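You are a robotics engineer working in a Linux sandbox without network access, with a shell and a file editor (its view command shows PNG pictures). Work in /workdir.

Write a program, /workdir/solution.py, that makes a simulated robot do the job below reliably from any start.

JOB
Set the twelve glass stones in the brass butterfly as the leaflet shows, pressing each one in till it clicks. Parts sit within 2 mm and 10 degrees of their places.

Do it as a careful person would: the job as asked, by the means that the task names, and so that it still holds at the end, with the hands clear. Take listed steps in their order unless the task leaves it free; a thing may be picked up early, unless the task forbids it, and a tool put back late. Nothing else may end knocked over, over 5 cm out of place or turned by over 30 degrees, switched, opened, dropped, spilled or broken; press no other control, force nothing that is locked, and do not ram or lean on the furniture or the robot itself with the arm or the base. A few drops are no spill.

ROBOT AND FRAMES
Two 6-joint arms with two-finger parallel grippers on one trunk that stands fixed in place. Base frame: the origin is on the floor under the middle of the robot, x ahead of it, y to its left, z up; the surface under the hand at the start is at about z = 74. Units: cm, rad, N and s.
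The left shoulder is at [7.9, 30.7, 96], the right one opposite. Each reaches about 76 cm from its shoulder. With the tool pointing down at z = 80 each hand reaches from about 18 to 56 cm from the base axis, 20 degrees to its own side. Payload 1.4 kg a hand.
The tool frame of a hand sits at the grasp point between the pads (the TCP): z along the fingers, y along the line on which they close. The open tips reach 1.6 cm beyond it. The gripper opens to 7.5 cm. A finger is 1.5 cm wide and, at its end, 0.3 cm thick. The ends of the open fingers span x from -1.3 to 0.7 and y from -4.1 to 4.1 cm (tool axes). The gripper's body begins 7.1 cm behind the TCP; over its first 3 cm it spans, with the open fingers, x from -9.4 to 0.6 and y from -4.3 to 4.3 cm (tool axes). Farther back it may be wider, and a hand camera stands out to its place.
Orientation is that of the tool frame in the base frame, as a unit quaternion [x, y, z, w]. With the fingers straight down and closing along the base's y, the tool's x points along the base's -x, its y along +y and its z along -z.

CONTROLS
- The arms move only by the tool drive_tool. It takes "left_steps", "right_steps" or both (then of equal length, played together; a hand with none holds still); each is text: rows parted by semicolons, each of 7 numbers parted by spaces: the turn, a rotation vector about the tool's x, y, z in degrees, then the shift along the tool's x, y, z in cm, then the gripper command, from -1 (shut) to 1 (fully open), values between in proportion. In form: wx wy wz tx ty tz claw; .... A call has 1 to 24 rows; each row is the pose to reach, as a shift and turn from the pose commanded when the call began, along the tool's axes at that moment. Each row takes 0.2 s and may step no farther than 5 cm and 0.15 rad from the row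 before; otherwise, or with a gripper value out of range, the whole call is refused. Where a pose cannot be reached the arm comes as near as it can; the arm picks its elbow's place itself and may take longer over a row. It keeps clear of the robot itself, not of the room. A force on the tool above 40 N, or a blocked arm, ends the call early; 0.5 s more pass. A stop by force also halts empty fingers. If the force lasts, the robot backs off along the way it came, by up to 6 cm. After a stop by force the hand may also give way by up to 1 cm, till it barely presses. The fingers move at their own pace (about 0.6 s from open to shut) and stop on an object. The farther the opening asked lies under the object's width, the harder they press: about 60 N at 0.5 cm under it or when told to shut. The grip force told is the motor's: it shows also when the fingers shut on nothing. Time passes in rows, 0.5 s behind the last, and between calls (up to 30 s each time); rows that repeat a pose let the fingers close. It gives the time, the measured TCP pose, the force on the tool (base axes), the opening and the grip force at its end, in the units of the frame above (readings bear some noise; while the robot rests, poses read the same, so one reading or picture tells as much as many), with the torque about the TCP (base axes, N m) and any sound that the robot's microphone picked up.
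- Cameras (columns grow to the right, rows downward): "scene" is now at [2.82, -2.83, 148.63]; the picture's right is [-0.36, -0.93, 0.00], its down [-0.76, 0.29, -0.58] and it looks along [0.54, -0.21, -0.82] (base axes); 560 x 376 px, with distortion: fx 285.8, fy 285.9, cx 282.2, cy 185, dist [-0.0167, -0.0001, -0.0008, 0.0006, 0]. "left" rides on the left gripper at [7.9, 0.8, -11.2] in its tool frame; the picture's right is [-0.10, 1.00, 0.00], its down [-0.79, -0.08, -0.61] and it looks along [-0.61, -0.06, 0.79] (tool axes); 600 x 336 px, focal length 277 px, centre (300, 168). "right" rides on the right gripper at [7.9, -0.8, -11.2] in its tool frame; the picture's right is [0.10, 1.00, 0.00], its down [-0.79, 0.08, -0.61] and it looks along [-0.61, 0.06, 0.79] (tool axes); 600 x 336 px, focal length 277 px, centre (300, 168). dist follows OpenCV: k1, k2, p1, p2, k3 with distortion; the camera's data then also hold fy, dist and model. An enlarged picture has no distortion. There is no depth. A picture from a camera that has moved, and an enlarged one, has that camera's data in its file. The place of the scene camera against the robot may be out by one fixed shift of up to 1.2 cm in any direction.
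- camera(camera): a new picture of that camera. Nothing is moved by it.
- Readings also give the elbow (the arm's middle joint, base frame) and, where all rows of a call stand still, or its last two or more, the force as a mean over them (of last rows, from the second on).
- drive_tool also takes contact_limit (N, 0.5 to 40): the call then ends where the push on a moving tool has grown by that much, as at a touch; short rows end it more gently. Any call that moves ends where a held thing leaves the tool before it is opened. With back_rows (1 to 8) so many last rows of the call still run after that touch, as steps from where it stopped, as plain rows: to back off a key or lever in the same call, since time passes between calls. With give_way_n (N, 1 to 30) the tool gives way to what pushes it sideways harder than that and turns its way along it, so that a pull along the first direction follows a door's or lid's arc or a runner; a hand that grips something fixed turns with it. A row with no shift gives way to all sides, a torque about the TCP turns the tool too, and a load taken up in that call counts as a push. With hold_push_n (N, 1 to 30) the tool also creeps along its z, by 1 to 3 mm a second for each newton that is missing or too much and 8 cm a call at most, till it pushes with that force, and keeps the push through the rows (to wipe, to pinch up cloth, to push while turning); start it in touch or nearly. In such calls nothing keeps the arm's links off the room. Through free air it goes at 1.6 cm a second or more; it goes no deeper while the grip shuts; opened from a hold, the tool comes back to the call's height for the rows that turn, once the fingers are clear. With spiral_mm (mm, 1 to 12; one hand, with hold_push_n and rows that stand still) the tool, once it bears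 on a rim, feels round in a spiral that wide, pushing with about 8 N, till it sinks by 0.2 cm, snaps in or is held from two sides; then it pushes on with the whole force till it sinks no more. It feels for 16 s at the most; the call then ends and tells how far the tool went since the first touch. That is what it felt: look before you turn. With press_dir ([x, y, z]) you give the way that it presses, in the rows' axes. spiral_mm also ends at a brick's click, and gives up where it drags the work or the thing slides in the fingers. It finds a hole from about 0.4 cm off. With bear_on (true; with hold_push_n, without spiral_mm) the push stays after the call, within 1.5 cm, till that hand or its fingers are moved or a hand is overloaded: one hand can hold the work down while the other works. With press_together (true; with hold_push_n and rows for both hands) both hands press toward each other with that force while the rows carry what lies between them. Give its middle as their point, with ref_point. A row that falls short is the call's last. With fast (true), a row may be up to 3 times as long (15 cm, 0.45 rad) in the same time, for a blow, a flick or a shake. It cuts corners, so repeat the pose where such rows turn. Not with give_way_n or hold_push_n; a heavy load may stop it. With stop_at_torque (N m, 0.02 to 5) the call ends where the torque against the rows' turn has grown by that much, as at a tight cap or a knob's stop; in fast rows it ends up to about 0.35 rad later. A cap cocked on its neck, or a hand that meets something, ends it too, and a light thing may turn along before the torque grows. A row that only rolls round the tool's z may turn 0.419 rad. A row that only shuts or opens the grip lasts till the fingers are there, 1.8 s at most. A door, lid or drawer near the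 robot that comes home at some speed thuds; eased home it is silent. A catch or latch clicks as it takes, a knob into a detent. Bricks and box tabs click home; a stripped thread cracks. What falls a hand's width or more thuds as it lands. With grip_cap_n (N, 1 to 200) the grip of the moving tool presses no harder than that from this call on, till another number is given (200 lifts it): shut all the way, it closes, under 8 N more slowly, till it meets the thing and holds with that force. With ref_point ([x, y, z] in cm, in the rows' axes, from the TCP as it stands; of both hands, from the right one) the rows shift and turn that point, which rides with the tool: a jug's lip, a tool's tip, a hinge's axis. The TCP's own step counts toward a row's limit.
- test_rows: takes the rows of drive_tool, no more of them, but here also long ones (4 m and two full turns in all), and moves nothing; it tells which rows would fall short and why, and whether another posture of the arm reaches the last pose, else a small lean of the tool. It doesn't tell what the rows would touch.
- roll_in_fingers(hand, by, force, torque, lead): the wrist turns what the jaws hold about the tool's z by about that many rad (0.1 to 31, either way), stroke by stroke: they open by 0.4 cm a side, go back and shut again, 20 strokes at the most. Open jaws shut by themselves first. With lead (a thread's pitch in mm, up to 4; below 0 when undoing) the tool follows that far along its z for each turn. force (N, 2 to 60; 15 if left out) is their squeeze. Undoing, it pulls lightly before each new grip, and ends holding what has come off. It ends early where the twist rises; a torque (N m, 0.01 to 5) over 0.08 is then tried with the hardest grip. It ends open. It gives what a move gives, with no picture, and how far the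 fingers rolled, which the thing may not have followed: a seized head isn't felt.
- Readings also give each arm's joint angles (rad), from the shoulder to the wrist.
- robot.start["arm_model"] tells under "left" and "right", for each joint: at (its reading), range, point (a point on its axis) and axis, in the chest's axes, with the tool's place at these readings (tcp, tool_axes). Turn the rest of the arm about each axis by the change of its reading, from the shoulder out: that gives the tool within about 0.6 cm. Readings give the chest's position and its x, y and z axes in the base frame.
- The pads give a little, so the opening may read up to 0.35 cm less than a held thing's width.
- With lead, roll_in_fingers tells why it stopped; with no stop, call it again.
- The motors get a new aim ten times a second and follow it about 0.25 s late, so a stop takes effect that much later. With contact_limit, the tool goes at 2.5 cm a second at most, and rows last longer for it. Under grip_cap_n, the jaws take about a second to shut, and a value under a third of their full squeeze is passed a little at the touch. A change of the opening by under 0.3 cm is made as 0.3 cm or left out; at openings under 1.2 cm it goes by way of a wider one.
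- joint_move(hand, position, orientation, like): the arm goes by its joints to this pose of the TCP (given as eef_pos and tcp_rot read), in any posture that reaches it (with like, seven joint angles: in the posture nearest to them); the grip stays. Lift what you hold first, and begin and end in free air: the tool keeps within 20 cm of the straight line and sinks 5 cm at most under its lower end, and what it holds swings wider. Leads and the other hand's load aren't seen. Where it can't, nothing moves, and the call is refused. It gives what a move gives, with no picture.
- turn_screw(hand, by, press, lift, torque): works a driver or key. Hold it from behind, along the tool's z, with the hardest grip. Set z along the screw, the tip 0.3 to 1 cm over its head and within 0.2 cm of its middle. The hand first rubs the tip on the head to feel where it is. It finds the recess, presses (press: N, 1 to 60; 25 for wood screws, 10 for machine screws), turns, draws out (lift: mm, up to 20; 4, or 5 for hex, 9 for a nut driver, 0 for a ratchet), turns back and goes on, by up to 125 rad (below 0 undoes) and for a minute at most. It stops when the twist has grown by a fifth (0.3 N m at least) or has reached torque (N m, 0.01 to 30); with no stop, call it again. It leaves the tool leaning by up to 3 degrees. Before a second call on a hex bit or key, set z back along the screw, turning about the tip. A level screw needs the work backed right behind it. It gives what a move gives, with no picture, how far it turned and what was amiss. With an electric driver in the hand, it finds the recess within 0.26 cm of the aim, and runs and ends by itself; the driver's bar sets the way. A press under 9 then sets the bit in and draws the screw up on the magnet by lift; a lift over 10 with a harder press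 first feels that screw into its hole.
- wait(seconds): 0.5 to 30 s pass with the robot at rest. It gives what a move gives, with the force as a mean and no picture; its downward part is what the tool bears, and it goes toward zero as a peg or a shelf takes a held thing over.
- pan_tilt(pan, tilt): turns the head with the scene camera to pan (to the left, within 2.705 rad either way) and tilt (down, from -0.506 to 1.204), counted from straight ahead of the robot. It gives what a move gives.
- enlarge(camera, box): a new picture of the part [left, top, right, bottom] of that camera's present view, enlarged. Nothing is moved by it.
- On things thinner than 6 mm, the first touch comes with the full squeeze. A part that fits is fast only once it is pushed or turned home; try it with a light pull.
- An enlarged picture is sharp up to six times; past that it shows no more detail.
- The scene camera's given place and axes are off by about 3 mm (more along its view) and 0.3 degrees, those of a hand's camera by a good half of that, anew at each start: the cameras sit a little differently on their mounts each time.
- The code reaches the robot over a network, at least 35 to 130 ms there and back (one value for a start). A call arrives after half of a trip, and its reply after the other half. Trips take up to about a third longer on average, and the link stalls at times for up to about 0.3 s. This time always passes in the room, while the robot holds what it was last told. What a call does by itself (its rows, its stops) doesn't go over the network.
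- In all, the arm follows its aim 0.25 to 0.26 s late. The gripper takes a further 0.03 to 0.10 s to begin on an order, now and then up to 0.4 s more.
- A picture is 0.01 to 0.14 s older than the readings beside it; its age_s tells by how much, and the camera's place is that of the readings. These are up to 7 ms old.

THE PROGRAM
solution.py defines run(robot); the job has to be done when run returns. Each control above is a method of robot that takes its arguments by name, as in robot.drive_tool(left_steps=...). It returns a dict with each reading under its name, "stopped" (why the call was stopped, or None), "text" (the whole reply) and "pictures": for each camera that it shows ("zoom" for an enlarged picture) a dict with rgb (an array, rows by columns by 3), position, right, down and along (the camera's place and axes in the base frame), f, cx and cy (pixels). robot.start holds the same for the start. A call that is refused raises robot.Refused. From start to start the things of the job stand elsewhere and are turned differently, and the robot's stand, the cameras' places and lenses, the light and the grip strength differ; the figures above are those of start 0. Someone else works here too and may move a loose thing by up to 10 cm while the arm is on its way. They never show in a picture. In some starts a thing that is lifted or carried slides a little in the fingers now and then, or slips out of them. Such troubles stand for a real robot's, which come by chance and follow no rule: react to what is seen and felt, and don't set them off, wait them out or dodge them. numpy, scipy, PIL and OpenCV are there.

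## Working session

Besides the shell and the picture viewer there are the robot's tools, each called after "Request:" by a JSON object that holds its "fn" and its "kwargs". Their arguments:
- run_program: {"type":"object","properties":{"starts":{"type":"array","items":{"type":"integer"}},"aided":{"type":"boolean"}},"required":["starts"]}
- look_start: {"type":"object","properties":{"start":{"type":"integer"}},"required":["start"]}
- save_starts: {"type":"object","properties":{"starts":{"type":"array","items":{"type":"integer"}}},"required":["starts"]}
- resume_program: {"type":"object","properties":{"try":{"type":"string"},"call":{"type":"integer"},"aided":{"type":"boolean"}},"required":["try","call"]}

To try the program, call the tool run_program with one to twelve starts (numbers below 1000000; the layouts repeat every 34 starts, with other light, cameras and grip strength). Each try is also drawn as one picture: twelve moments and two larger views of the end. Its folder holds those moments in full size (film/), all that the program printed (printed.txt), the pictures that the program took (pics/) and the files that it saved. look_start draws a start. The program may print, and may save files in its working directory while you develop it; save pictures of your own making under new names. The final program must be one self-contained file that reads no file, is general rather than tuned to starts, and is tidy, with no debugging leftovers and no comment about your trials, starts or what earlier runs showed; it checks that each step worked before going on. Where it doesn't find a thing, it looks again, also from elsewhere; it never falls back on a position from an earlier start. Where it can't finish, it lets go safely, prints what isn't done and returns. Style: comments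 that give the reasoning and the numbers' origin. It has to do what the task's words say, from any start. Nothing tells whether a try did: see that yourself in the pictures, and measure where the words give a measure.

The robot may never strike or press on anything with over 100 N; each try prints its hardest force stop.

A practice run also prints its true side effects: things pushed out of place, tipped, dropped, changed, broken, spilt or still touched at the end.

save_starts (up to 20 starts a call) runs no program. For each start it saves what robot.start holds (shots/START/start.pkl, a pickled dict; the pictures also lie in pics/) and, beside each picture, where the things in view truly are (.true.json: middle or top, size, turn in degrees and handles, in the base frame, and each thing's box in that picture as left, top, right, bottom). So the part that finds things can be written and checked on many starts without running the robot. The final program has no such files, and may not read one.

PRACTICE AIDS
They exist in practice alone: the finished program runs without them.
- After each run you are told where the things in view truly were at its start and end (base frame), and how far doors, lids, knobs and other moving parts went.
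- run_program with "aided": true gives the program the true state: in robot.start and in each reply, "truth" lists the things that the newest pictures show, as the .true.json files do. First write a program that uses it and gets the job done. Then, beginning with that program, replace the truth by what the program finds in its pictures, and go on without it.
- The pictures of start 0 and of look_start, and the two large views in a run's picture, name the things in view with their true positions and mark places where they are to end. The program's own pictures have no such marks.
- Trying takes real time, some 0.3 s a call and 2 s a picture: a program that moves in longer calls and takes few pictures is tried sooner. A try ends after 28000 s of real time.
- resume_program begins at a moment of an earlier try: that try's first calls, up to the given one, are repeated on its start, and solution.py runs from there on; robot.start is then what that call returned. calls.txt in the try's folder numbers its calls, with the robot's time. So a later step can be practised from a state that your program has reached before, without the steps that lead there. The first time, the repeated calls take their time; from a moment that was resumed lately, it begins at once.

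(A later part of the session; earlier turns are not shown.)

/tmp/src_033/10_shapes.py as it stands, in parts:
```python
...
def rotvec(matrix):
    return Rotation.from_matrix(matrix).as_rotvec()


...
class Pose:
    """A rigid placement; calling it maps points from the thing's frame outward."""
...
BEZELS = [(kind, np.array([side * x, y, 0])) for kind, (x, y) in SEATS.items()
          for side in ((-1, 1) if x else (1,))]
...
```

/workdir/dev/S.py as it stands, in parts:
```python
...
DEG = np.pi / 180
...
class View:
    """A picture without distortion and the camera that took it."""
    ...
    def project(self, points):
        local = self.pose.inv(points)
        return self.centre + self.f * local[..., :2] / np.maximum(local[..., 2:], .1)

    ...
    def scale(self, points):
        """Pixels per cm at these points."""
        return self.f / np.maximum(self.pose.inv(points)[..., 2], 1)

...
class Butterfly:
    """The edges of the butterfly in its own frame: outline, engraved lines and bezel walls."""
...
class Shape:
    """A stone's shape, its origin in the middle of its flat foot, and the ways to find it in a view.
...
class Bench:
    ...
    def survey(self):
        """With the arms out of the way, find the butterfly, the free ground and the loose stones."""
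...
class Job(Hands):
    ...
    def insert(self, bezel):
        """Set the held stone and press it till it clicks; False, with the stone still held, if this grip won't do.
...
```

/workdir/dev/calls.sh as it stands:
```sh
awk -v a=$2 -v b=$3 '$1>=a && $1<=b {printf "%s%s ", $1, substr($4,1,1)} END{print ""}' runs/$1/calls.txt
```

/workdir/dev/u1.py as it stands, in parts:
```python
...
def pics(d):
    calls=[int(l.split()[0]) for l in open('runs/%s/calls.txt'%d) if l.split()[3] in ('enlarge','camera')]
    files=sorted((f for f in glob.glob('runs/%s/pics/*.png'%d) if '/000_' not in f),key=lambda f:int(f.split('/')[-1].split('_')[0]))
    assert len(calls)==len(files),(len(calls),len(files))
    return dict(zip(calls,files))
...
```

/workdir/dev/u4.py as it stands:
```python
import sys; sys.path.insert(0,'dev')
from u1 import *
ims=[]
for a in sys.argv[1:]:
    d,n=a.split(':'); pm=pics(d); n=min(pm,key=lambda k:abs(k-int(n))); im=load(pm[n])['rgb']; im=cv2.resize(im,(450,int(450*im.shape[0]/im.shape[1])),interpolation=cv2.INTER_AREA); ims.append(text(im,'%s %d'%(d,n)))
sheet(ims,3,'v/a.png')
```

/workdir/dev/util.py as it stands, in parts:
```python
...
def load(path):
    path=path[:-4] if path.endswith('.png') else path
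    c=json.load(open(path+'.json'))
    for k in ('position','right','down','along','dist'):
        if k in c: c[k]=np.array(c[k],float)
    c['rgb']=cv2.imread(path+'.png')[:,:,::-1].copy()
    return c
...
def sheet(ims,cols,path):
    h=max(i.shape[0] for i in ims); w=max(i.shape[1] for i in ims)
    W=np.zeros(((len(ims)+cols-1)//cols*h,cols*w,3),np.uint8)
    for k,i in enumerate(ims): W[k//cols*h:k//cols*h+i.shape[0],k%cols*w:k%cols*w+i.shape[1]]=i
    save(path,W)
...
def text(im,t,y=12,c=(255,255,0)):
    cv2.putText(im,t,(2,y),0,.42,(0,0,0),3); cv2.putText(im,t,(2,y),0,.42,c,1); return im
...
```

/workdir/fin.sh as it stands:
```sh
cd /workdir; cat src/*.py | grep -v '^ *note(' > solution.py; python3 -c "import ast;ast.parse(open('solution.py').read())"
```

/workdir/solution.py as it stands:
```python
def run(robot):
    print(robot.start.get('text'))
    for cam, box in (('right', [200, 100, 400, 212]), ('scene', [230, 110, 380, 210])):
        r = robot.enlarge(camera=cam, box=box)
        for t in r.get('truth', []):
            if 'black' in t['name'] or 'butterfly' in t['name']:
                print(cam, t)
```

Request:
{"fn": "resume_program", "kwargs": {"try": "033_start119", "call": 686, "aided": true}}

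```text
start 119: the program ran to its end; ended at 1094 s after 2 calls; force stops 0; side effects: fly stone2 is still touched; picture: runs/036_start119/film.png
truly, at the start (base frame, cm): brass butterfly middle [55.9, -7.1, 74.3], turned -95.0 degrees; oval purple stone middle [35.0, -34.6, 74.7], turned -155.0 degrees; long black stone middle [53.3, -14.7, 75.0], turned 139.0 degrees; large round blue stone middle [52.9, 12.8, 74.7], turned 160.0 degrees; large round blue stone middle [60.2, -27.3, 74.7], turned 10.0 degrees; square pink stone middle [46.9, -11.5, 75.0], turned -30.0 degrees; square pink stone middle [40.3, -6.7, 75.5], turned -16.0 degrees; medium round red stone middle [45.9, -7.8, 74.9], turned 37.0 degrees; medium round red stone middle [27.4, -3.3, 74.7], turned -168.0 degrees; six-sided green stone middle [42.4, -2.6, 74.7], turned -147.0 degrees; six-sided green stone middle [56.7, -5.2, 75.0], turned 161.0 degrees; small round white stone middle [27.2, -10.7, 74.7], turned -100.0 degrees; small round white stone middle [36.5, -4.3, 75.5], turned -77.0 degrees; brass candle holder middle [38.7, 22.5, 75.6], turned -90.0 degrees; daisy figure middle [44.7, 22.5, 77.1], turned -90.0 degrees; brass candle holder middle [38.7, 27.8, 75.6], turned -90.0 degrees
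truly, at the end (base frame, cm): brass butterfly middle [44.4, -0.8, 74.9], turned -112.0 degrees; oval purple stone middle [46.5, -1.6, 75.5], turned -112.0 degrees; long black stone middle [41.9, 0.2, 75.7], turned 67.0 degrees; large round blue stone middle [49.4, 2.8, 75.4], turned 113.0 degrees; large round blue stone middle [45.5, -6.8, 75.6], turned 1.0 degrees; square pink stone middle [46.7, -11.8, 75.5], turned -112.0 degrees; square pink stone middle [53.7, 5.5, 75.2], turned -24.0 degrees; medium round red stone middle [43.2, -10.3, 75.7], turned 45.0 degrees; six-sided green stone middle [39.5, -3.6, 75.9], turned -113.0 degrees; six-sided green stone middle [42.8, 4.6, 75.8], turned 128.0 degrees; small round white stone middle [35.7, -4.6, 76.0], turned 164.0 degrees; small round white stone middle [40.8, 8.0, 75.8], turned -113.0 degrees; beige bead board middle [34.6, -7.8, 74.4], turned -89.0 degrees; daisy figure middle [44.7, 22.5, 77.1], turned -90.0 degrees; brass candle holder middle [38.7, 22.5, 75.6], turned -90.0 degrees; cream candle middle [50.7, 22.5, 77.9], turned -90.0 degrees
truly, parts that move: pink mailer left inner wall turns from 90 (shut) to 0 (open) degrees: -0 at the start, -0 to -0 on the way, -0 at the end; pink mailer left wall top turns from 90 (shut) to 0 (open) degrees: -0 at the start, -0 to -0 on the way, -0 at the end; pink mailer left outer wall turns from 90 (shut) to 0 (open) degrees: -0 at the start, -0 to -0 on the way, -0 at the end; pink mailer left front ear turns from 90 (shut) to 0 (open) degrees: -0 at the start, -0 to -0 on the way, -0 at the end; pink mailer front wall turns from 90 (shut) to 0 (open) degrees: 0 at the start, 0 to 0 on the way, 0 at the end; pink mailer left lid wing turns from 90 (shut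) to 0 (open) degrees: 0 at the start, 0 to 0 on the way, 0 at the end
time_s: 1093.6
left_eef_pos: [16.3, 55.87, 99.15]
left_tcp_rot: [-0.527, 0.849, 0.026, 0.028]
left_force: [-1.0, 0.2, 0.0]
left_mean force: [0.0, 0.29, 0.32]
left_wrist_torque: [0.03, -0.01, 0.01]
left_grip_width: 2.75
left_finger_force: 0.1
left_joint angles: [-1.176, 0.122, 0.0, 1.639, 1.304, 1.58, -0.066]
left_elbow: [8.0, 34.81, 122.19]
right_eef_pos: [43.01, 0.43, 78.63]
right_tcp_rot: [-0.572, 0.792, 0.125, 0.172]
right_force: [0.2, -0.4, 9.8]
right_mean force: [-0.32, -1.16, 9.72]
right_wrist_torque: [-0.11, 0.23, 0.01]
right_grip_width: 3.38
right_finger_force: 0.2
right_joint angles: [0.653, 0.789, 0.0, 1.524, 0.468, 1.333, -0.552]
right_elbow: [22.5, -17.41, 114.6]
right joints allow a turn about the tool's z of: [2.618, -1.396]
chest position: [-0.01, 0.01, 96.0]
chest axes: [[1.0, 0.0, 0.0001], [0.0, 1.0, 0.0], [-0.0001, 0.0, 1.0]]
head pan, tilt: [-0.222, 1.002]
right {'name': 'brass butterfly', 'centre': [44.4, -0.8, 74.9], 'size': [24.3, 18.8, 0.8], 'yaw': -112.0, 'tilt': 3, 'foot_top_z': [73.8, 76.0]}
right {'name': 'long black stone', 'centre': [41.9, 0.2, 75.7], 'size': [1.3, 3.4, 1.4], 'yaw': 67.0, 'tilt': 3, 'foot_top_z': [74.9, 76.5]}
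scene {'name': 'brass butterfly', 'centre': [44.4, -0.8, 74.9], 'size': [24.3, 18.8, 0.8], 'yaw': -112.0, 'tilt': 3, 'foot_top_z': [73.8, 76.0]}
scene {'name': 'long black stone', 'centre': [41.9, 0.2, 75.7], 'size': [1.3, 3.4, 1.4], 'yaw': 67.0, 'tilt': 3, 'foot_top_z': [74.9, 76.5]}
```

Request:
{"fn": "resume_program", "kwargs": {"try": "033_start119", "call": 696, "aided": true}}

```text
start 119: the program ran to its end; ended at 1121 s after 2 calls; force stops 0; side effects: none; picture: runs/037_start119/film.png
truly, at the start (base frame, cm): brass butterfly middle [55.9, -7.1, 74.3], turned -95.0 degrees; oval purple stone middle [35.0, -34.6, 74.7], turned -155.0 degrees; long black stone middle [53.3, -14.7, 75.0], turned 139.0 degrees; large round blue stone middle [52.9, 12.8, 74.7], turned 160.0 degrees; large round blue stone middle [60.2, -27.3, 74.7], turned 10.0 degrees; square pink stone middle [46.9, -11.5, 75.0], turned -30.0 degrees; square pink stone middle [40.3, -6.7, 75.5], turned -16.0 degrees; medium round red stone middle [45.9, -7.8, 74.9], turned 37.0 degrees; medium round red stone middle [27.4, -3.3, 74.7], turned -168.0 degrees; six-sided green stone middle [42.4, -2.6, 74.7], turned -147.0 degrees; six-sided green stone middle [56.7, -5.2, 75.0], turned 161.0 degrees; small round white stone middle [27.2, -10.7, 74.7], turned -100.0 degrees; small round white stone middle [36.5, -4.3, 75.5], turned -77.0 degrees; brass candle holder middle [38.7, 22.5, 75.6], turned -90.0 degrees; daisy figure middle [44.7, 22.5, 77.1], turned -90.0 degrees; brass candle holder middle [38.7, 27.8, 75.6], turned -90.0 degrees
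truly, at the end (base frame, cm): brass butterfly middle [45.0, -1.0, 74.9], turned -112.0 degrees; oval purple stone middle [47.1, -1.8, 75.5], turned -112.0 degrees; long black stone middle [42.4, 0.1, 75.7], turned 67.0 degrees; large round blue stone middle [49.9, 2.7, 75.4], turned 113.0 degrees; large round blue stone middle [46.0, -7.0, 75.6], turned 1.0 degrees; square pink stone middle [47.3, -11.9, 75.5], turned -112.0 degrees; square pink stone middle [54.3, 5.3, 75.2], turned -24.0 degrees; medium round red stone middle [50.7, 6.8, 75.3], turned -69.0 degrees; medium round red stone middle [43.8, -10.5, 75.7], turned 45.0 degrees; six-sided green stone middle [40.1, -3.7, 75.8], turned -113.0 degrees; six-sided green stone middle [43.4, 4.5, 75.8], turned 128.0 degrees; small round white stone middle [36.3, -4.8, 76.0], turned 164.0 degrees; small round white stone middle [41.4, 7.9, 75.8], turned -113.0 degrees; pink mailer left front ear middle [31.5, -57.8, 74.1], turned to -0.0 degrees (shut 90.0, open 0.0); pink mailer front wall middle [31.4, -68.0, 74.1], turned to 0.0 degrees (shut 90.0, open 0.0); pink mailer left wall top middle [39.7, -53.0, 74.1], turned to -0.0 degrees (shut 90.0, open 0.0)
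truly, parts that move: pink mailer left wall top turns from 90 (shut) to 0 (open) degrees: -0 at the start, -0 to -0 on the way, -0 at the end; pink mailer left inner wall turns from 90 (shut) to 0 (open) degrees: -0 at the start, -0 to -0 on the way, -0 at the end; pink mailer left outer wall turns from 90 (shut) to 0 (open) degrees: -0 at the start, -0 to -0 on the way, -0 at the end; pink mailer left front ear turns from 90 (shut) to 0 (open) degrees: -0 at the start, -0 to -0 on the way, -0 at the end; pink mailer front wall turns from 90 (shut) to 0 (open) degrees: 0 at the start, 0 to 0 on the way, 0 at the end
time_s: 1120.7
left_eef_pos: [16.3, 55.87, 99.15]
left_tcp_rot: [-0.527, 0.849, 0.026, 0.028]
left_force: [-1.0, 0.1, 0.0]
left_wrist_torque: [-0.01, 0.01, 0.04]
left_grip_width: 2.75
left_finger_force: 0.1
left_joint angles: [-1.176, 0.122, 0.0, 1.639, 1.304, 1.58, -0.066]
left_elbow: [7.99, 34.8, 122.21]
right_eef_pos: [17.08, -56.95, 98.91]
right_tcp_rot: [0.54, 0.84, -0.02, 0.045]
right_force: [2.2, -2.5, 1.5]
right_wrist_torque: [-0.01, -0.02, 0.03]
right_grip_width: 4.48
right_finger_force: 0.0
right_joint angles: [-1.187, 0.152, 0.0, 1.613, 1.281, 1.552, -0.042]
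right_elbow: [8.31, -35.6, 122.09]
right joints allow a turn about the tool's z of: [2.094, -2.094]
chest position: [0.0, 0.01, 96.0]
chest axes: [[1.0, 0.0, 0.0], [0.0, 1.0, 0.0], [0.0, 0.0, 1.0]]
head pan, tilt: [-0.222, 1.002]
right {'name': 'brass butterfly', 'centre': [45.0, -1.0, 74.9], 'size': [24.3, 18.8, 0.8], 'yaw': -112.0, 'tilt': 3, 'foot_top_z': [73.8, 75.9]}
right {'name': 'long black stone', 'centre': [42.4, 0.1, 75.7], 'size': [1.3, 3.4, 1.4], 'yaw': 67.0, 'tilt': 3, 'foot_top_z': [74.9, 76.5]}
scene {'name': 'brass butterfly', 'centre': [45.0, -1.0, 74.9], 'size': [24.3, 18.8, 0.8], 'yaw': -112.0, 'tilt': 3, 'foot_top_z': [73.8, 75.9]}
scene {'name': 'long black stone', 'centre': [42.4, 0.1, 75.7], 'size': [1.3, 3.4, 1.4], 'yaw': 67.0, 'tilt': 3, 'foot_top_z': [74.9, 76.5]}
```

```bash
cd /workdir && sh fin.sh && cmp solution.py /tmp/solution_033.py; sh dev/calls.sh 033_start119 640 708; cat dev/u1.py; python3 dev/u4.py 033_start119:675 033_start119:680 033_start119:681 033_start119:698 033_start119:708 033_start118:626
```

```text
640d 641d 642d 643d 644e 645d 646d 647d 648e 649e 650d 651e 652e 653d 654d 655d 656d 657d 658d 659d 660d 661d 662d 663d 664d 665e 666e 667e 668e 669e 670e 671e 672e 673e 674e 675e 676e 677d 678d 679d 680e 681e 682d 683d 684d 685d 686d 687d 688d 689d 690d 691d 692d 693d 694d 695d 696d 697e 698e 699e 700e 701e 702e 703e 704e 705e 706e 707e 708e 
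# chart of a survey in a run: u1.py run firstcall ...
import sys; sys.path.insert(0,'dev')
from util import *
import S; from S import *
class B(Bench):
    def __init__(s): s.butterfly=Butterfly(); s.level=74.; s.chart=None
def pics(d):
    calls=[int(l.split()[0]) for l in open('runs/%s/calls.txt'%d) if l.split()[3] in ('enlarge','camera')]
    files=sorted((f for f in glob.glob('runs/%s/pics/*.png'%d) if '/000_' not in f),key=lambda f:int(f.split('/')[-1].split('_')[0]))
    assert len(calls)==len(files),(len(calls),len(files))
    return dict(zip(calls,files))
def survey(d,n):
    pm=pics(d); f=lambda k:View(load(pm[k]))
    b=B(); whole=f(n); b.look=lambda *a:f(n+1); fly=b.find_butterfly(whole)
    views=[whole]+[f(k) for k in range(n+2,n+11)]
    return b,fly,views
def show(C,views):
    rgb=from_above(views,C.level+.4).astype(np.uint8); m=rgb.copy()
    m[C.table>0]=(m[C.table>0]*.5+[0,100,0]); m[C.board>0]=m[C.board>0]*.5+[0,0,120]; m[C.heights>0]=m[C.heights>0]*.5+[120,0,0]; m[C.heights>3]=(255,0,0)
    return [np.ascontiguousarray(a[::-1,::-1]) for a in (rgb,m)]
if __name__=='__main__':
    ims=[]
    for a in sys.argv[1:]:
        d,n=a.split(':'); b,fly,views=survey(d,int(n)); C=Chart(views,fly.p[2]-PLATE,b.outline(fly))
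        print(a,fly.p,C.grey,'board',C.board.sum()/36,[(round(float(s),2),k,p.round(1).tolist()) for s,k,p in C.blobs(views)[:16]])
        ims+=show(C,views)
    sheet(ims,2,'v/a.png')
```

View /workdir/v/a.png

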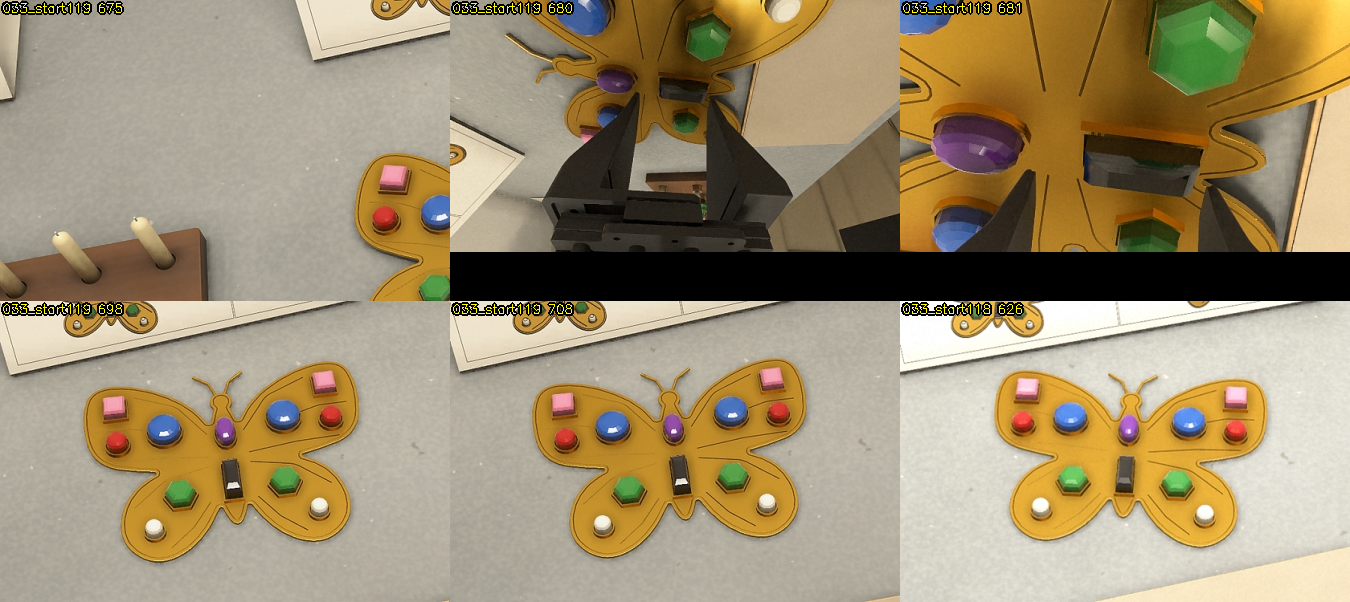

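```bash
cd /workdir && cp solution.py dev/S.py && cat > dev/u9.py <<'EOF'
import sys; sys.path.insert(0,'dev')
from u1 import *
ims=[]; bf=Butterfly(); sh=Shape('black')
for a in sys.argv[1:]:
    d,n,m=a.split(':'); pm=pics(d); b,fly,views=survey(d,int(n)); v=View(load(pm[int(m)]))
    seat=fly@Pose(np.eye(3),BEZELS[0][1]); c=v.project(seat(Z*.7)).round().astype(int)
    im=load(pm[int(m)])['rgb']; r=int(3*v.scale(seat.p)); crop=im[c[1]-r:c[1]+r,c[0]-r:c[0]+r]
    ims.append(text(cv2.resize(crop,(440,440),interpolation=cv2.INTER_CUBIC),a)); print(a,im.shape,fly.p,v.scale(seat.p))
sheet(ims,3,'v/a.png')
EOF
python3 dev/u9.py 033_start119:665:676 033_start119:697:708 033_start118:615:626; cat src/10_shapes.py | sed -n 1,138p
```

```text
033_start119:665:676 (375, 560, 3) [46.406 -1.879 73.542] 14.725116557133237
033_start119:697:708 (375, 560, 3) [55.558 -6.958 73.405] 14.625953214417681
033_start118:615:626 (375, 560, 3) [ 61.871 -14.823  73.673] 14.564288577434889
"""Set the twelve glass stones in the brass butterfly in the leaflet's order, pressing each in till it clicks.

A bezel leaves its stone 0.05 cm of play, while the arms' readings err by millimetres and degrees. So:

1. With the arms aside, the scene camera charts the table: butterfly, loose stones, free ground, other things.
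2. Each arm learns the errors of its joints from views of the butterfly.
3. A stone is looked at closely, taken, and looked at again in the fingers. One that lies badly or in the way
   is first put down elsewhere. A butterfly beyond easy reach is drawn nearer, and slid back at the end.
4. With stone and bezel seen in one picture, the stone is worked in corner first and pressed till it clicks.

Whenever a check fails, the hand puts down what it holds and the table is looked at afresh.
Units are cm, rad and N, with angles written in degrees where DEG follows.
"""
import collections
import copy
import functools
import itertools

import cv2
import numpy as np
from scipy.interpolate import CubicSpline
from scipy.optimize import least_squares
from scipy.spatial.transform import Rotation

# ---------------------------------------------------------------- geometry

X, Y, Z = np.eye(3)
DEG = np.pi / 180


def rot(vector):
    return Rotation.from_rotvec(vector).as_matrix()


def rotvec(matrix):
    return Rotation.from_matrix(matrix).as_rotvec()


def norm(v):
    return np.linalg.norm(v, axis=-1)


def unit(v):
    return v / np.maximum(norm(v), 1e-9)[..., None]


def dot(a, b):
    return np.sum(a * b, -1)


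def ramp(value, low, high):
    """0 at low, 1 at high, linear between."""
    return np.clip((value - low) / (high - low), 0, 1)


def lifted(points, height):
    """Plane points as space points."""
    return np.c_[points, np.broadcast_to(height, len(points))]


class Pose:
    """A rigid placement; calling it maps points from the thing's frame outward."""

    def __init__(self, R=np.eye(3), p=(0, 0, 0)):
        self.R, self.p = np.array(R, float), np.array(p, float)

    def __call__(self, points):
        return np.asarray(points) @ self.R.T + self.p

    def __matmul__(self, other):
        return Pose(self.R @ other.R, self(other.p))

    @property
    def inv(self):
        return Pose(self.R.T, -self.p @ self.R)

    def moved(self, shift):
        return Pose(self.R, self.p + shift)

    def turned(self, vector, pivot):
        R = rot(vector)
        return Pose(R @ self.R, R @ (self.p - pivot) + pivot)


def angle(a, b):
    """By how much two poses are turned against each other."""
    return np.arccos(np.clip((np.sum(a.R * b.R) - 1) / 2, -1, 1))


def polygon(n, a, b):
    """n corners on an ellipse with these half axes, anticlockwise like all plans here."""
    t = 2 * np.pi * np.arange(n) / n
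    return np.c_[a * np.cos(t), b * np.sin(t)]


def rectangle(a, b):
    return np.array([[a, -b], [a, b], [-a, b], [-a, -b]])


def side_normals(plan):
    d = unit(np.roll(plan, -1, 0) - plan)
    return np.c_[d[:, 1], -d[:, 0]]


def grown(plan, by):
    """The plan with each side moved outward."""
    n = side_normals(plan)
    m = np.roll(n, 1, 0)
    return plan + by * (n + m) / (1 + dot(n, m))[:, None]


# ---------------------------------------------------------------- the parts

# The kit's measures, all taken from close pictures of it.
# The stones' outlines; round and oval ones are cut with 16 sides.
PLANS = {'black': rectangle(.65, 1.7), 'purple': polygon(16, .8, 1.3), 'blue': polygon(16, 1.4, 1.4),
         'pink': rectangle(.9, .9), 'red': polygon(16, .9, .9), 'green': polygon(6, 1.25, 1.25),
         'white': polygon(16, .712, .712)}
# The bezels' middles in the order of the leaflet's steps. The butterfly's frame lies on top of its plate,
# x towards the right wing's tip and y towards the head; the left wing mirrors the right.
SEATS = {'black': (0, -2.75), 'purple': (0, 2.27), 'blue': (5.22, 3.27), 'pink': (9.34, 6.28),
         'red': (9.34, 2.47), 'green': (4.43, -3.55), 'white': (6.84, -6.67)}
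BEZELS = [(kind, np.array([side * x, y, 0])) for kind, (x, y) in SEATS.items()
          for side in ((-1, 1) if x else (1,))]
PLATE, RIM = .42, .30   # the plate's thickness, and the bezels' height over it
GAP, WALL = .05, .17    # a bezel's play round its stone, and its wall's thickness
# What is engraved on the right wing: a line 0.26 cm inside the plate's edge, from tail to head, and five veins.
BORDER = np.array([
    (0, -6.42), (.35, -6.03), (.71, -5.07), (.81, -4.85), (1.21, -4.65), (1.47, -4.73), (1.7, -5.02),
    (2.44, -6.31), (3.78, -7.9), (4.72, -8.57), (6.06, -9.04), (7.01, -8.98), (7.88, -8.54),
    (8.71, -7.73), (9.27, -6.24), (9.18, -4.74), (8.5, -3.05), (7.41, -1.86), (6.65, -1.37),
    (6.29, -1.18), (6.08, -1.02), (6.12, -.43), (6.64, -.21), (7.89, .07), (9.3, .46), (10.23, .89),
    (11.35, 2.2), (11.72, 3.46), (11.9, 5.53), (11.65, 7.49), (11.07, 8.5), (10.03, 8.89),
    (8.68, 8.83), (7.08, 8.38), (4.67, 7.11), (2.55, 5.15), (1.84, 4.02), (1.56, 3.65), (1.13, 3.6),
    (.64, 4.58), (.45, 5.46), (.66, 5.87), (.47, 6.58), (0, 6.76)])
VEINS = np.array([[(1.6, 2.65), (4.02, 6.06), (7.64, 7.67)], [(6.86, 3.87), (8.54, 4.36), (11.05, 4.37)],
                  [(1.85, .26), (5.99, .75), (9.85, .86)], [(1.85, -.76), (5.53, -1.55), (8.34, -3.96)],
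                  [(2, -4.35), (3.62, -6.57), (5.66, -8.29)]])
```

View /workdir/v/a.png

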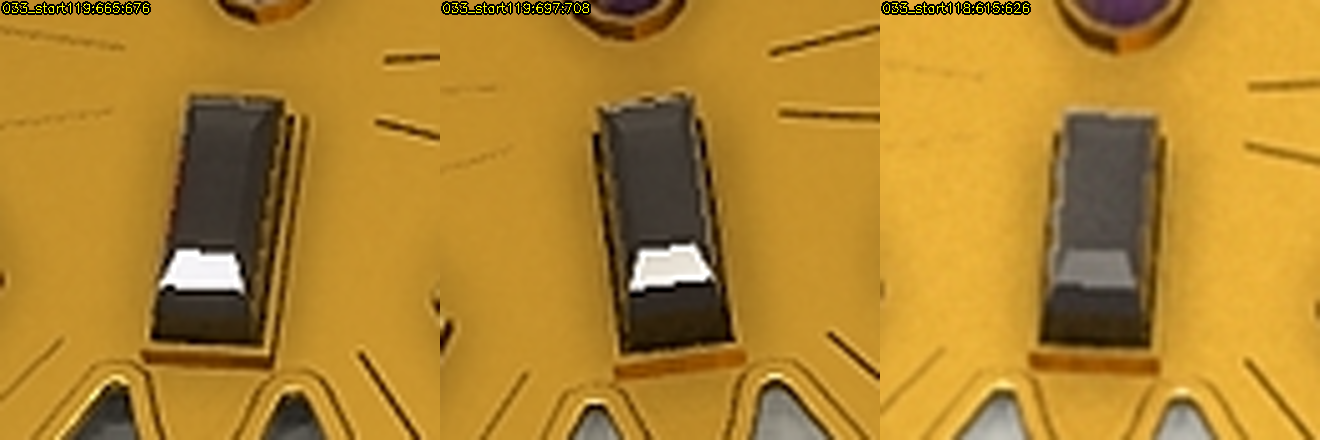

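```bash
cd /workdir && cat > dev/u10.py <<'EOF'
# all surveys of a run: butterfly pose and its close picture
import sys; sys.path.insert(0,'dev')
from u1 import *
def surveys(d):
    L=[l.split() for l in open('runs/%s/calls.txt'%d)]; k=''.join(l[3][0] for l in L)
    import re
    return [(m.start()+1,L[m.start()][1]) for m in re.finditer('e{11,}',k)]
if __name__=='__main__':
    ims=[]
    for d in sys.argv[1:]:
        pm=pics(d)
        for n,t in surveys(d):
            b,fly,views=survey(d,n); print(d,n,t,fly.p.round(1),round(rotvec(fly.R)[2]/DEG))
            im=load(pm[n+1])['rgb']; ims.append(text(cv2.resize(im,(450,300),interpolation=cv2.INTER_AREA),'%s %d'%(d,n)))
    sheet(ims,3,'v/a.png')
EOF
python3 dev/u10.py 033_start119; sh dev/calls.sh 033_start119 480 680
```

```text
033_start119 6 13.1 [56.2 -7.1 73.4] -95
033_start119 136 231.6 [53.  -5.3 73.4] -83
033_start119 616 1010.5 [46.5 -1.8 73.5] -106
033_start119 665 1072.8 [46.4 -1.9 73.5] -106
033_start119 697 1121.9 [55.6 -7.  73.4] -94
480d 481d 482e 483d 484d 485d 486d 487d 488e 489d 490d 491d 492e 493e 494d 495e 496e 497d 498d 499d 500d 501d 502d 503d 504t 505d 506e 507t 508d 509d 510e 511d 512d 513d 514e 515d 516d 517e 518e 519d 520e 521e 522d 523d 524d 525d 526d 527d 528d 529d 530d 531t 532d 533e 534t 535d 536d 537e 538d 539d 540d 541d 542e 543d 544d 545d 546e 547e 548d 549e 550e 551d 552d 553d 554d 555d 556d 557d 558d 559d 560t 561d 562e 563t 564d 565d 566d 567e 568d 569d 570d 571d 572d 573e 574d 575d 576d 577d 578e 579e 580d 581e 582e 583d 584d 585d 586d 587d 588d 589d 590d 591d 592d 593d 594e 595e 596d 597e 598e 599d 600d 601d 602d 603d 604d 605d 606t 607d 608d 609d 610d 611d 612d 613d 614d 615d 616e 617e 618e 619e 620e 621e 622e 623e 624e 625e 626e 627e 628t 629d 630d 631e 632t 633d 634d 635e 636d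 637d 638d 639d 640d 641d 642d 643d 644e 645d 646d 647d 648e 649e 650d 651e 652e 653d 654d 655d 656d 657d 658d 659d 660d 661d 662d 663d 664d 665e 666e 667e 668e 669e 670e 671e 672e 673e 674e 675e 676e 677d 678d 679d 680e 
```

View /workdir/v/a.png

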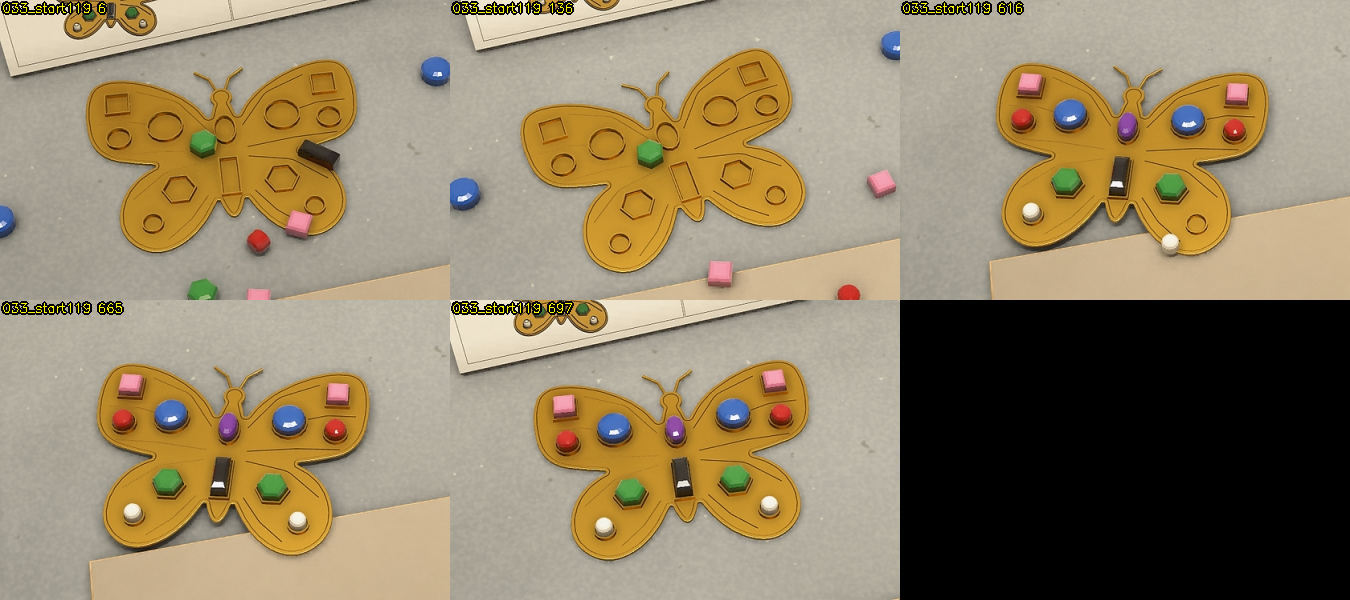

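```bash
cd /workdir; python3 dev/u4.py 033_start119:546 033_start119:573 033_start119:578 033_start119:579 033_start119:581 033_start119:582 033_start119:594 033_start119:595 033_start119:597 033_start119:598 033_start119:631 033_start119:648; sed -n 575,617p runs/033_start119/calls.txt | tr '\n' ';'
```

```text
575 947.1 s drive_tool;576 948.3 s drive_tool;577 949.7 s drive_tool;578 949.9 s enlarge;579 950.0 s enlarge;580 952.5 s drive_tool;581 952.7 s enlarge;582 952.8 s enlarge;583 954.6 s drive_tool;584 956.1 s drive_tool;585 957.5 s drive_tool;586 958.9 s drive_tool;587 960.4 s drive_tool;588 965.6 s drive_tool;589 967.0 s drive_tool;590 968.5 s drive_tool;591 969.9 s drive_tool;592 971.3 s drive_tool;593 973.2 s drive_tool;594 973.3 s enlarge;595 973.4 s enlarge;596 976.0 s drive_tool;597 976.1 s enlarge;598 976.3 s enlarge;599 978.4 s drive_tool;600 979.8 s drive_tool;601 985.0 s drive_tool;602 986.5 s drive_tool;603 987.9 s drive_tool;604 989.3 s drive_tool;605 990.7 s drive_tool;606 991.0 s test_rows;607 992.2 s drive_tool;608 994.3 s drive_tool;609 995.3 s drive_tool;610 997.5 s drive_tool;611 999.0 s drive_tool;612 1000.2 s drive_tool;613 1002.2 s drive_tool;614 1007.8 s drive_tool;615 1010.4 s drive_tool;616 1010.5 s enlarge;617 1010.6 s enlarge;
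```

View /workdir/v/a.png

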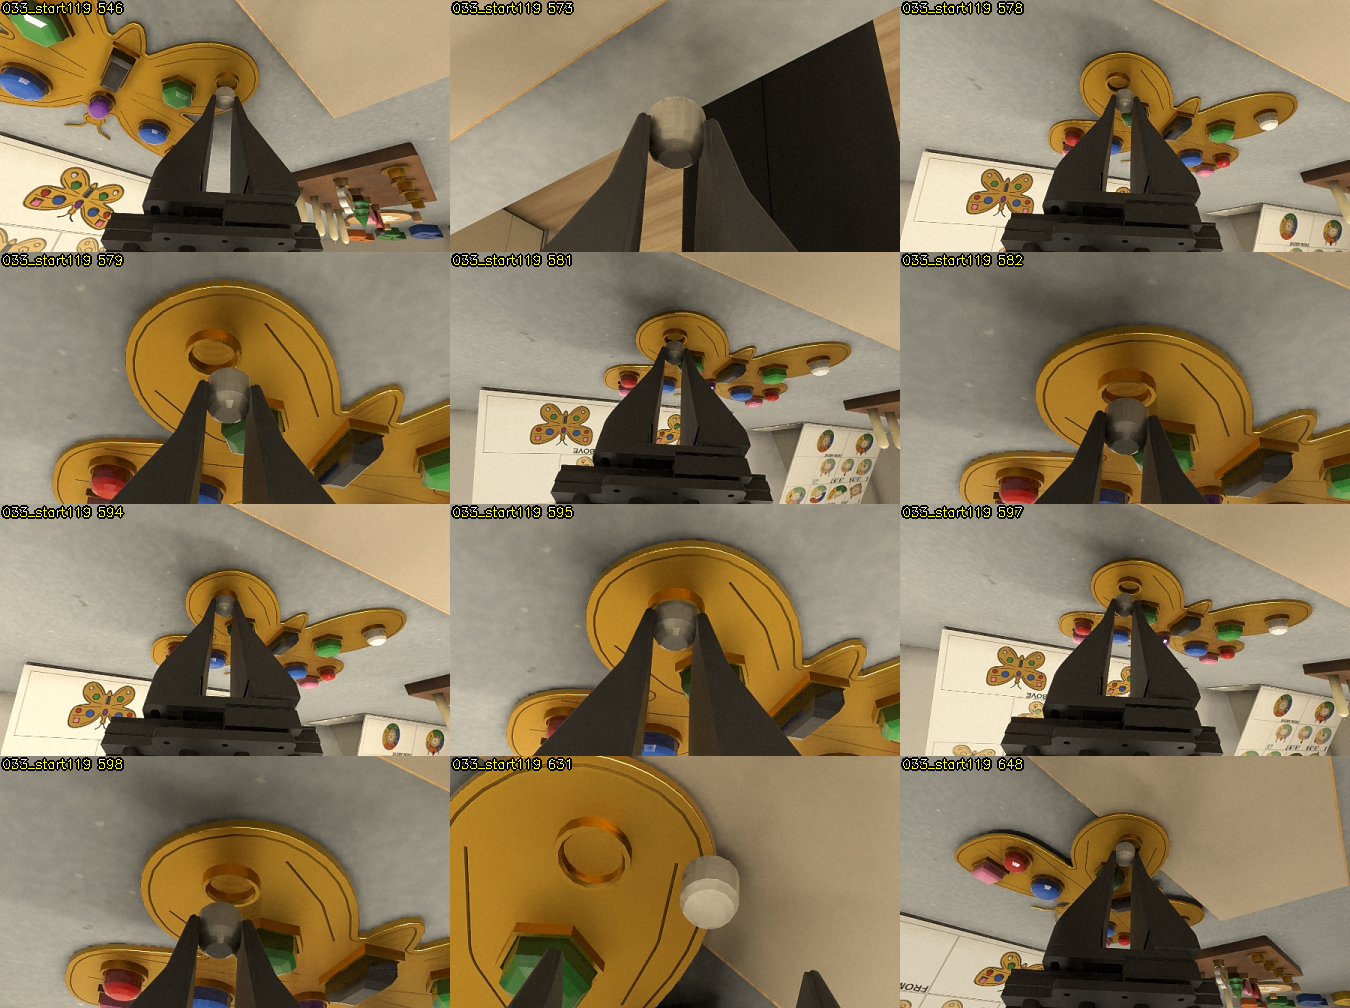

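```bash
cd /workdir && sed -n 645,665p runs/033_start119/calls.txt | tr '\n' ';'; cat > solution.py <<'EOF'
import numpy as np
from scipy.spatial.transform import Rotation
def run(robot):
    def show(r, tag):
        print(tag, r['right_eef_pos'], 'F', r['right_force'], 'T', r['right_wrist_torque'], 'w', r['right_grip_width'], r.get('heard'), r['right_joint angles'])
        r = robot.enlarge(camera='right', box=[200, 100, 400, 212])
        for t in r.get('truth', []):
            if 'white' in t['name'] or 'brass butterfly' in t['name']:
                print('    ', t['name'], t['centre'], t['yaw'], 'tilt', t['tilt'], t['foot_top_z'])
    show(robot.start, 'start')
    R = Rotation.from_quat(robot.start['right_tcp_rot']).as_matrix()
    print('lean', np.degrees(np.arccos(-R[2, 2])))
    up = R.T @ [0, 0, 1.]
    claw = -1
    for i in range(8):
        r = robot.drive_tool(right_steps=';'.join('0 0 0 %.3f %.3f %.3f %d' % (*(up * .7 * s), claw) for s in (.5, 1)))
        show(r, 'up %d' % i)
EOF
```

```text
645 1039.9 s drive_tool;646 1041.1 s drive_tool;647 1042.8 s drive_tool;648 1042.9 s enlarge;649 1043.0 s enlarge;650 1045.6 s drive_tool;651 1045.7 s enlarge;652 1045.8 s enlarge;653 1047.6 s drive_tool;654 1049.0 s drive_tool;655 1050.5 s drive_tool;656 1055.8 s drive_tool;657 1057.3 s drive_tool;658 1058.7 s drive_tool;659 1060.1 s drive_tool;660 1061.5 s drive_tool;661 1062.8 s drive_tool;662 1064.8 s drive_tool;663 1070.3 s drive_tool;664 1072.7 s drive_tool;665 1072.8 s enlarge;
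```

Request:
{"fn": "resume_program", "kwargs": {"try": "033_start119", "call": 605, "aided": true}}

```text
start 119: the program ran to its end; ended at 1000 s after 17 calls; force stops 0; side effects: fly stone11 is still touched; picture: runs/038_start119/film.png
truly, at the start (base frame, cm): brass butterfly middle [55.9, -7.1, 74.3], turned -95.0 degrees; oval purple stone middle [35.0, -34.6, 74.7], turned -155.0 degrees; long black stone middle [53.3, -14.7, 75.0], turned 139.0 degrees; large round blue stone middle [52.9, 12.8, 74.7], turned 160.0 degrees; large round blue stone middle [60.2, -27.3, 74.7], turned 10.0 degrees; square pink stone middle [46.9, -11.5, 75.0], turned -30.0 degrees; square pink stone middle [40.3, -6.7, 75.5], turned -16.0 degrees; medium round red stone middle [45.9, -7.8, 74.9], turned 37.0 degrees; medium round red stone middle [27.4, -3.3, 74.7], turned -168.0 degrees; six-sided green stone middle [42.4, -2.6, 74.7], turned -147.0 degrees; six-sided green stone middle [56.7, -5.2, 75.0], turned 161.0 degrees; small round white stone middle [27.2, -10.7, 74.7], turned -100.0 degrees; small round white stone middle [36.5, -4.3, 75.5], turned -77.0 degrees; brass candle holder middle [38.7, 22.5, 75.6], turned -90.0 degrees; daisy figure middle [44.7, 22.5, 77.1], turned -90.0 degrees; brass candle holder middle [38.7, 27.8, 75.6], turned -90.0 degrees
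truly, at the end (base frame, cm): brass butterfly middle [50.8, -6.2, 75.4], turned -84.0 degrees; oval purple stone middle [53.0, -6.0, 75.9], turned -84.0 degrees; long black stone middle [48.1, -6.4, 76.4], turned 95.0 degrees; large round blue stone middle [53.5, -0.7, 75.7], turned 140.0 degrees; large round blue stone middle [54.5, -11.0, 75.9], turned 29.0 degrees; square pink stone middle [57.9, -14.8, 75.7], turned -85.0 degrees; square pink stone middle [56.1, 3.7, 75.3], turned 4.0 degrees; medium round red stone middle [52.3, 3.3, 75.7], turned -41.0 degrees; medium round red stone middle [54.2, -15.2, 76.1], turned 72.0 degrees; six-sided green stone middle [47.7, -10.9, 76.6], turned -86.0 degrees; six-sided green stone middle [46.9, -2.1, 76.5], turned 156.0 degrees; small round white stone middle [44.9, -13.6, 77.0], turned 143.0 degrees; small round white stone middle [43.5, -0.1, 76.7], turned -86.0 degrees; beige bead board middle [34.8, -8.0, 74.4], turned -90.0 degrees; butterfly leaflet middle [79.2, -9.8, 87.3], turned -87.0 degrees; brass candle holder middle [38.7, 38.4, 75.6], turned -90.0 degrees
truly, parts that move: pink mailer left inner wall turns from 90 (shut) to 0 (open) degrees: -0 at the start, -0 to -0 on the way, -0 at the end; pink mailer left wall top turns from 90 (shut) to 0 (open) degrees: -0 at the start, -0 to -0 on the way, -0 at the end; pink mailer left outer wall turns from 90 (shut) to 0 (open) degrees: -0 at the start, -0 to -0 on the way, -0 at the end; pink mailer left front ear turns from 90 (shut) to 0 (open) degrees: -0 at the start, -0 to -0 on the way, -0 at the end; pink mailer front wall turns from 90 (shut) to 0 (open) degrees: 0 at the start, 0 to 0 on the way, 0 at the end; pink mailer left lid wing turns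 from 90 (shut) to 0 (open) degrees: 0 at the start, 0 to 0 on the way, 0 at the end
] 143.0 tilt 1 [74.3, 75.7]
     small round white stone [44.8, 0.4, 75.0] -83.0 tilt 0 [74.3, 75.7]
up 1 [46.2, -11.98, 77.47] F [1.0, 0.4, -3.0] T [0.07, -0.14, 0.0] w 1.26 None [0.414, 0.648, 0.0, 1.855, 0.182, 1.58, 0.108]
     brass butterfly [52.5, -5.3, 74.3] -81.0 tilt 0 [73.9, 74.8]
     small round white stone [46.8, -13.1, 75.0] 143.0 tilt 1 [74.3, 75.7]
     small round white stone [44.8, 0.4, 75.0] -83.0 tilt 0 [74.3, 75.7]
up 2 [46.12, -12.01, 77.58] F [2.2, 0.8, -4.9] T [0.07, -0.26, 0.03] w 1.26 None [0.414, 0.646, 0.0, 1.852, 0.192, 1.578, 0.108]
     brass butterfly [52.4, -5.4, 74.3] -82.0 tilt 0 [73.9, 74.8]
     small round white stone [46.7, -13.1, 75.1] 143.0 tilt 1 [74.3, 75.8]
     small round white stone [44.7, 0.4, 75.0] -83.0 tilt 0 [74.3, 75.7]
up 3 [45.85, -12.03, 77.81] F [-1.2, 0.2, -5.6] T [0.04, -0.26, 0.01] w 1.26 None [0.415, 0.639, 0.0, 1.847, 0.218, 1.578, 0.108]
     brass butterfly [52.1, -5.5, 74.5] -82.0 tilt 1 [73.9, 75.1]
     small round white stone [46.4, -13.2, 75.3] 143.0 tilt 2 [74.6, 76.0]
     small round white stone [44.5, 0.3, 75.2] -84.0 tilt 1 [74.5, 75.9]
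up 4 [45.48, -12.26, 78.2] F [1.2, 0.7, -7.2] T [0.11, -0.21, -0.01] w 1.26 None [0.414, 0.628, 0.0, 1.841, 0.251, 1.574, 0.108]
     brass butterfly [51.7, -5.7, 74.7] -83.0 tilt 2 [73.8, 75.5]
     small round white stone [46.0, -13.3, 75.6] 143.0 tilt 3 [74.9, 76.4]
     small round white stone [44.2, 0.2, 75.6] -84.0 tilt 2 [74.8, 76.3]
up 5 [45.07, -12.29, 78.61] F [1.9, 0.5, -7.8] T [0.08, -0.13, -0.04] w 1.26 None [0.414, 0.616, 0.0, 1.836, 0.284, 1.571, 0.11]
     brass butterfly [51.4, -5.8, 74.9] -83.0 tilt 4 [73.8, 76.0]
     small round white stone [45.5, -13.4, 76.1] 143.0 tilt 4 [75.3, 76.8]
     small round white stone [44.0, 0.1, 76.0] -85.0 tilt 4 [75.2, 76.7]
up 6 [44.74, -12.42, 79.1] F [1.3, 0.1, -6.8] T [0.11, -0.11, -0.01] w 1.26 None [0.414, 0.606, 0.0, 1.829, 0.318, 1.571, 0.11]
     brass butterfly [51.1, -6.0, 75.2] -84.0 tilt 5 [73.8, 76.5]
     small round white stone [45.2, -13.5, 76.5] 143.0 tilt 5 [75.8, 77.3]
     small round white stone [43.7, 0.0, 76.4] -86.0 tilt 5 [75.6, 77.1]
up 7 [44.48, -12.51, 79.53] F [0.4, -0.1, -8.0] T [0.02, -0.02, 0.04] w 1.26 None [0.415, 0.595, 0.0, 1.822, 0.349, 1.571, 0.11]
     brass butterfly [50.8, -6.2, 75.4] -84.0 tilt 6 [73.8, 77.1]
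     small round white stone [44.9, -13.6, 77.0] 143.0 tilt 6 [76.2, 77.8]
     small round white stone [43.5, -0.1, 76.7] -86.0 tilt 6 [75.9, 77.5]
```

```bash
cd /workdir; head -8 runs/038_start119/printed.txt; cat > solution.py <<'EOF'
def run(robot):
    r = robot.start
    print(r['right_eef_pos'], r['right_tcp_rot'], 'F', r['right_force'], 'T', r['right_wrist_torque'], 'w', r['right_grip_width'], 'heard', r.get('heard'))
    r = robot.enlarge(camera='right', box=[200, 100, 400, 212])
    print(r['text'])
    for t in r.get('truth', []):
        if 'white' in t['name'] or 'brass butterfly' in t['name']:
            print('    ', t['name'], t['centre'], t['yaw'], 'tilt', t['tilt'], t['foot_top_z'])
EOF
grep -l "log.pkl" dev/*.py; ls runs/032_start108; cat dev/x5.py | head -80
```

```text
start [46.19, -12.03, 77.3] F [-3.3, -1.4, 2.1] T [0.02, -0.1, -0.04] w 1.26 None [0.412, 0.649, 0.0, 1.861, 0.173, 1.578, 0.108]
     brass butterfly [52.5, -5.3, 74.3] -81.0 tilt 0 [73.9, 74.8]
     small round white stone [46.8, -13.1, 75.0] 143.0 tilt 1 [74.3, 75.7]
     small round white stone [44.8, 0.4, 75.0] -83.0 tilt 0 [74.3, 75.7]
lean 26.320851558026245
up 0 [46.2, -11.98, 77.41] F [-0.8, 0.4, -1.9] T [0.07, -0.18, -0.01] w 1.26 None [0.414, 0.649, 0.0, 1.855, 0.178, 1.58, 0.108]
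     brass butterfly [52.5, -5.3, 74.3] -81.0 tilt 0 [73.9, 74.8]
     small round white stone [46.8, -13.1, 75.0] 143.0 tilt 1 [74.3, 75.7]
dev/joints.py
dev/lib0.py
dev/t24.py
dev/t40.py
dev/t43.py
dev/t44.py
dev/t45.py
dev/t5.py
dev/t8.py
dev/u8.py
dev/util.py
dev/x0.py
calls.txt
film
film.png
log.pkl
pics
printed.txt
solution.py
def run(robot):
    global ROBOT
    import time,traceback
    ROBOT=robot=Log(robot); t0=time.time(); job=Job(robot)
    try: job.run()
    except Exception: traceback.print_exc(file=__import__('sys').stdout)
    finally: robot.save()
    print('-'*2100+'\nEND done',len(job.done),'calls',robot.n,'real %d'%(time.time()-t0),'cpu %d'%time.process_time())
```

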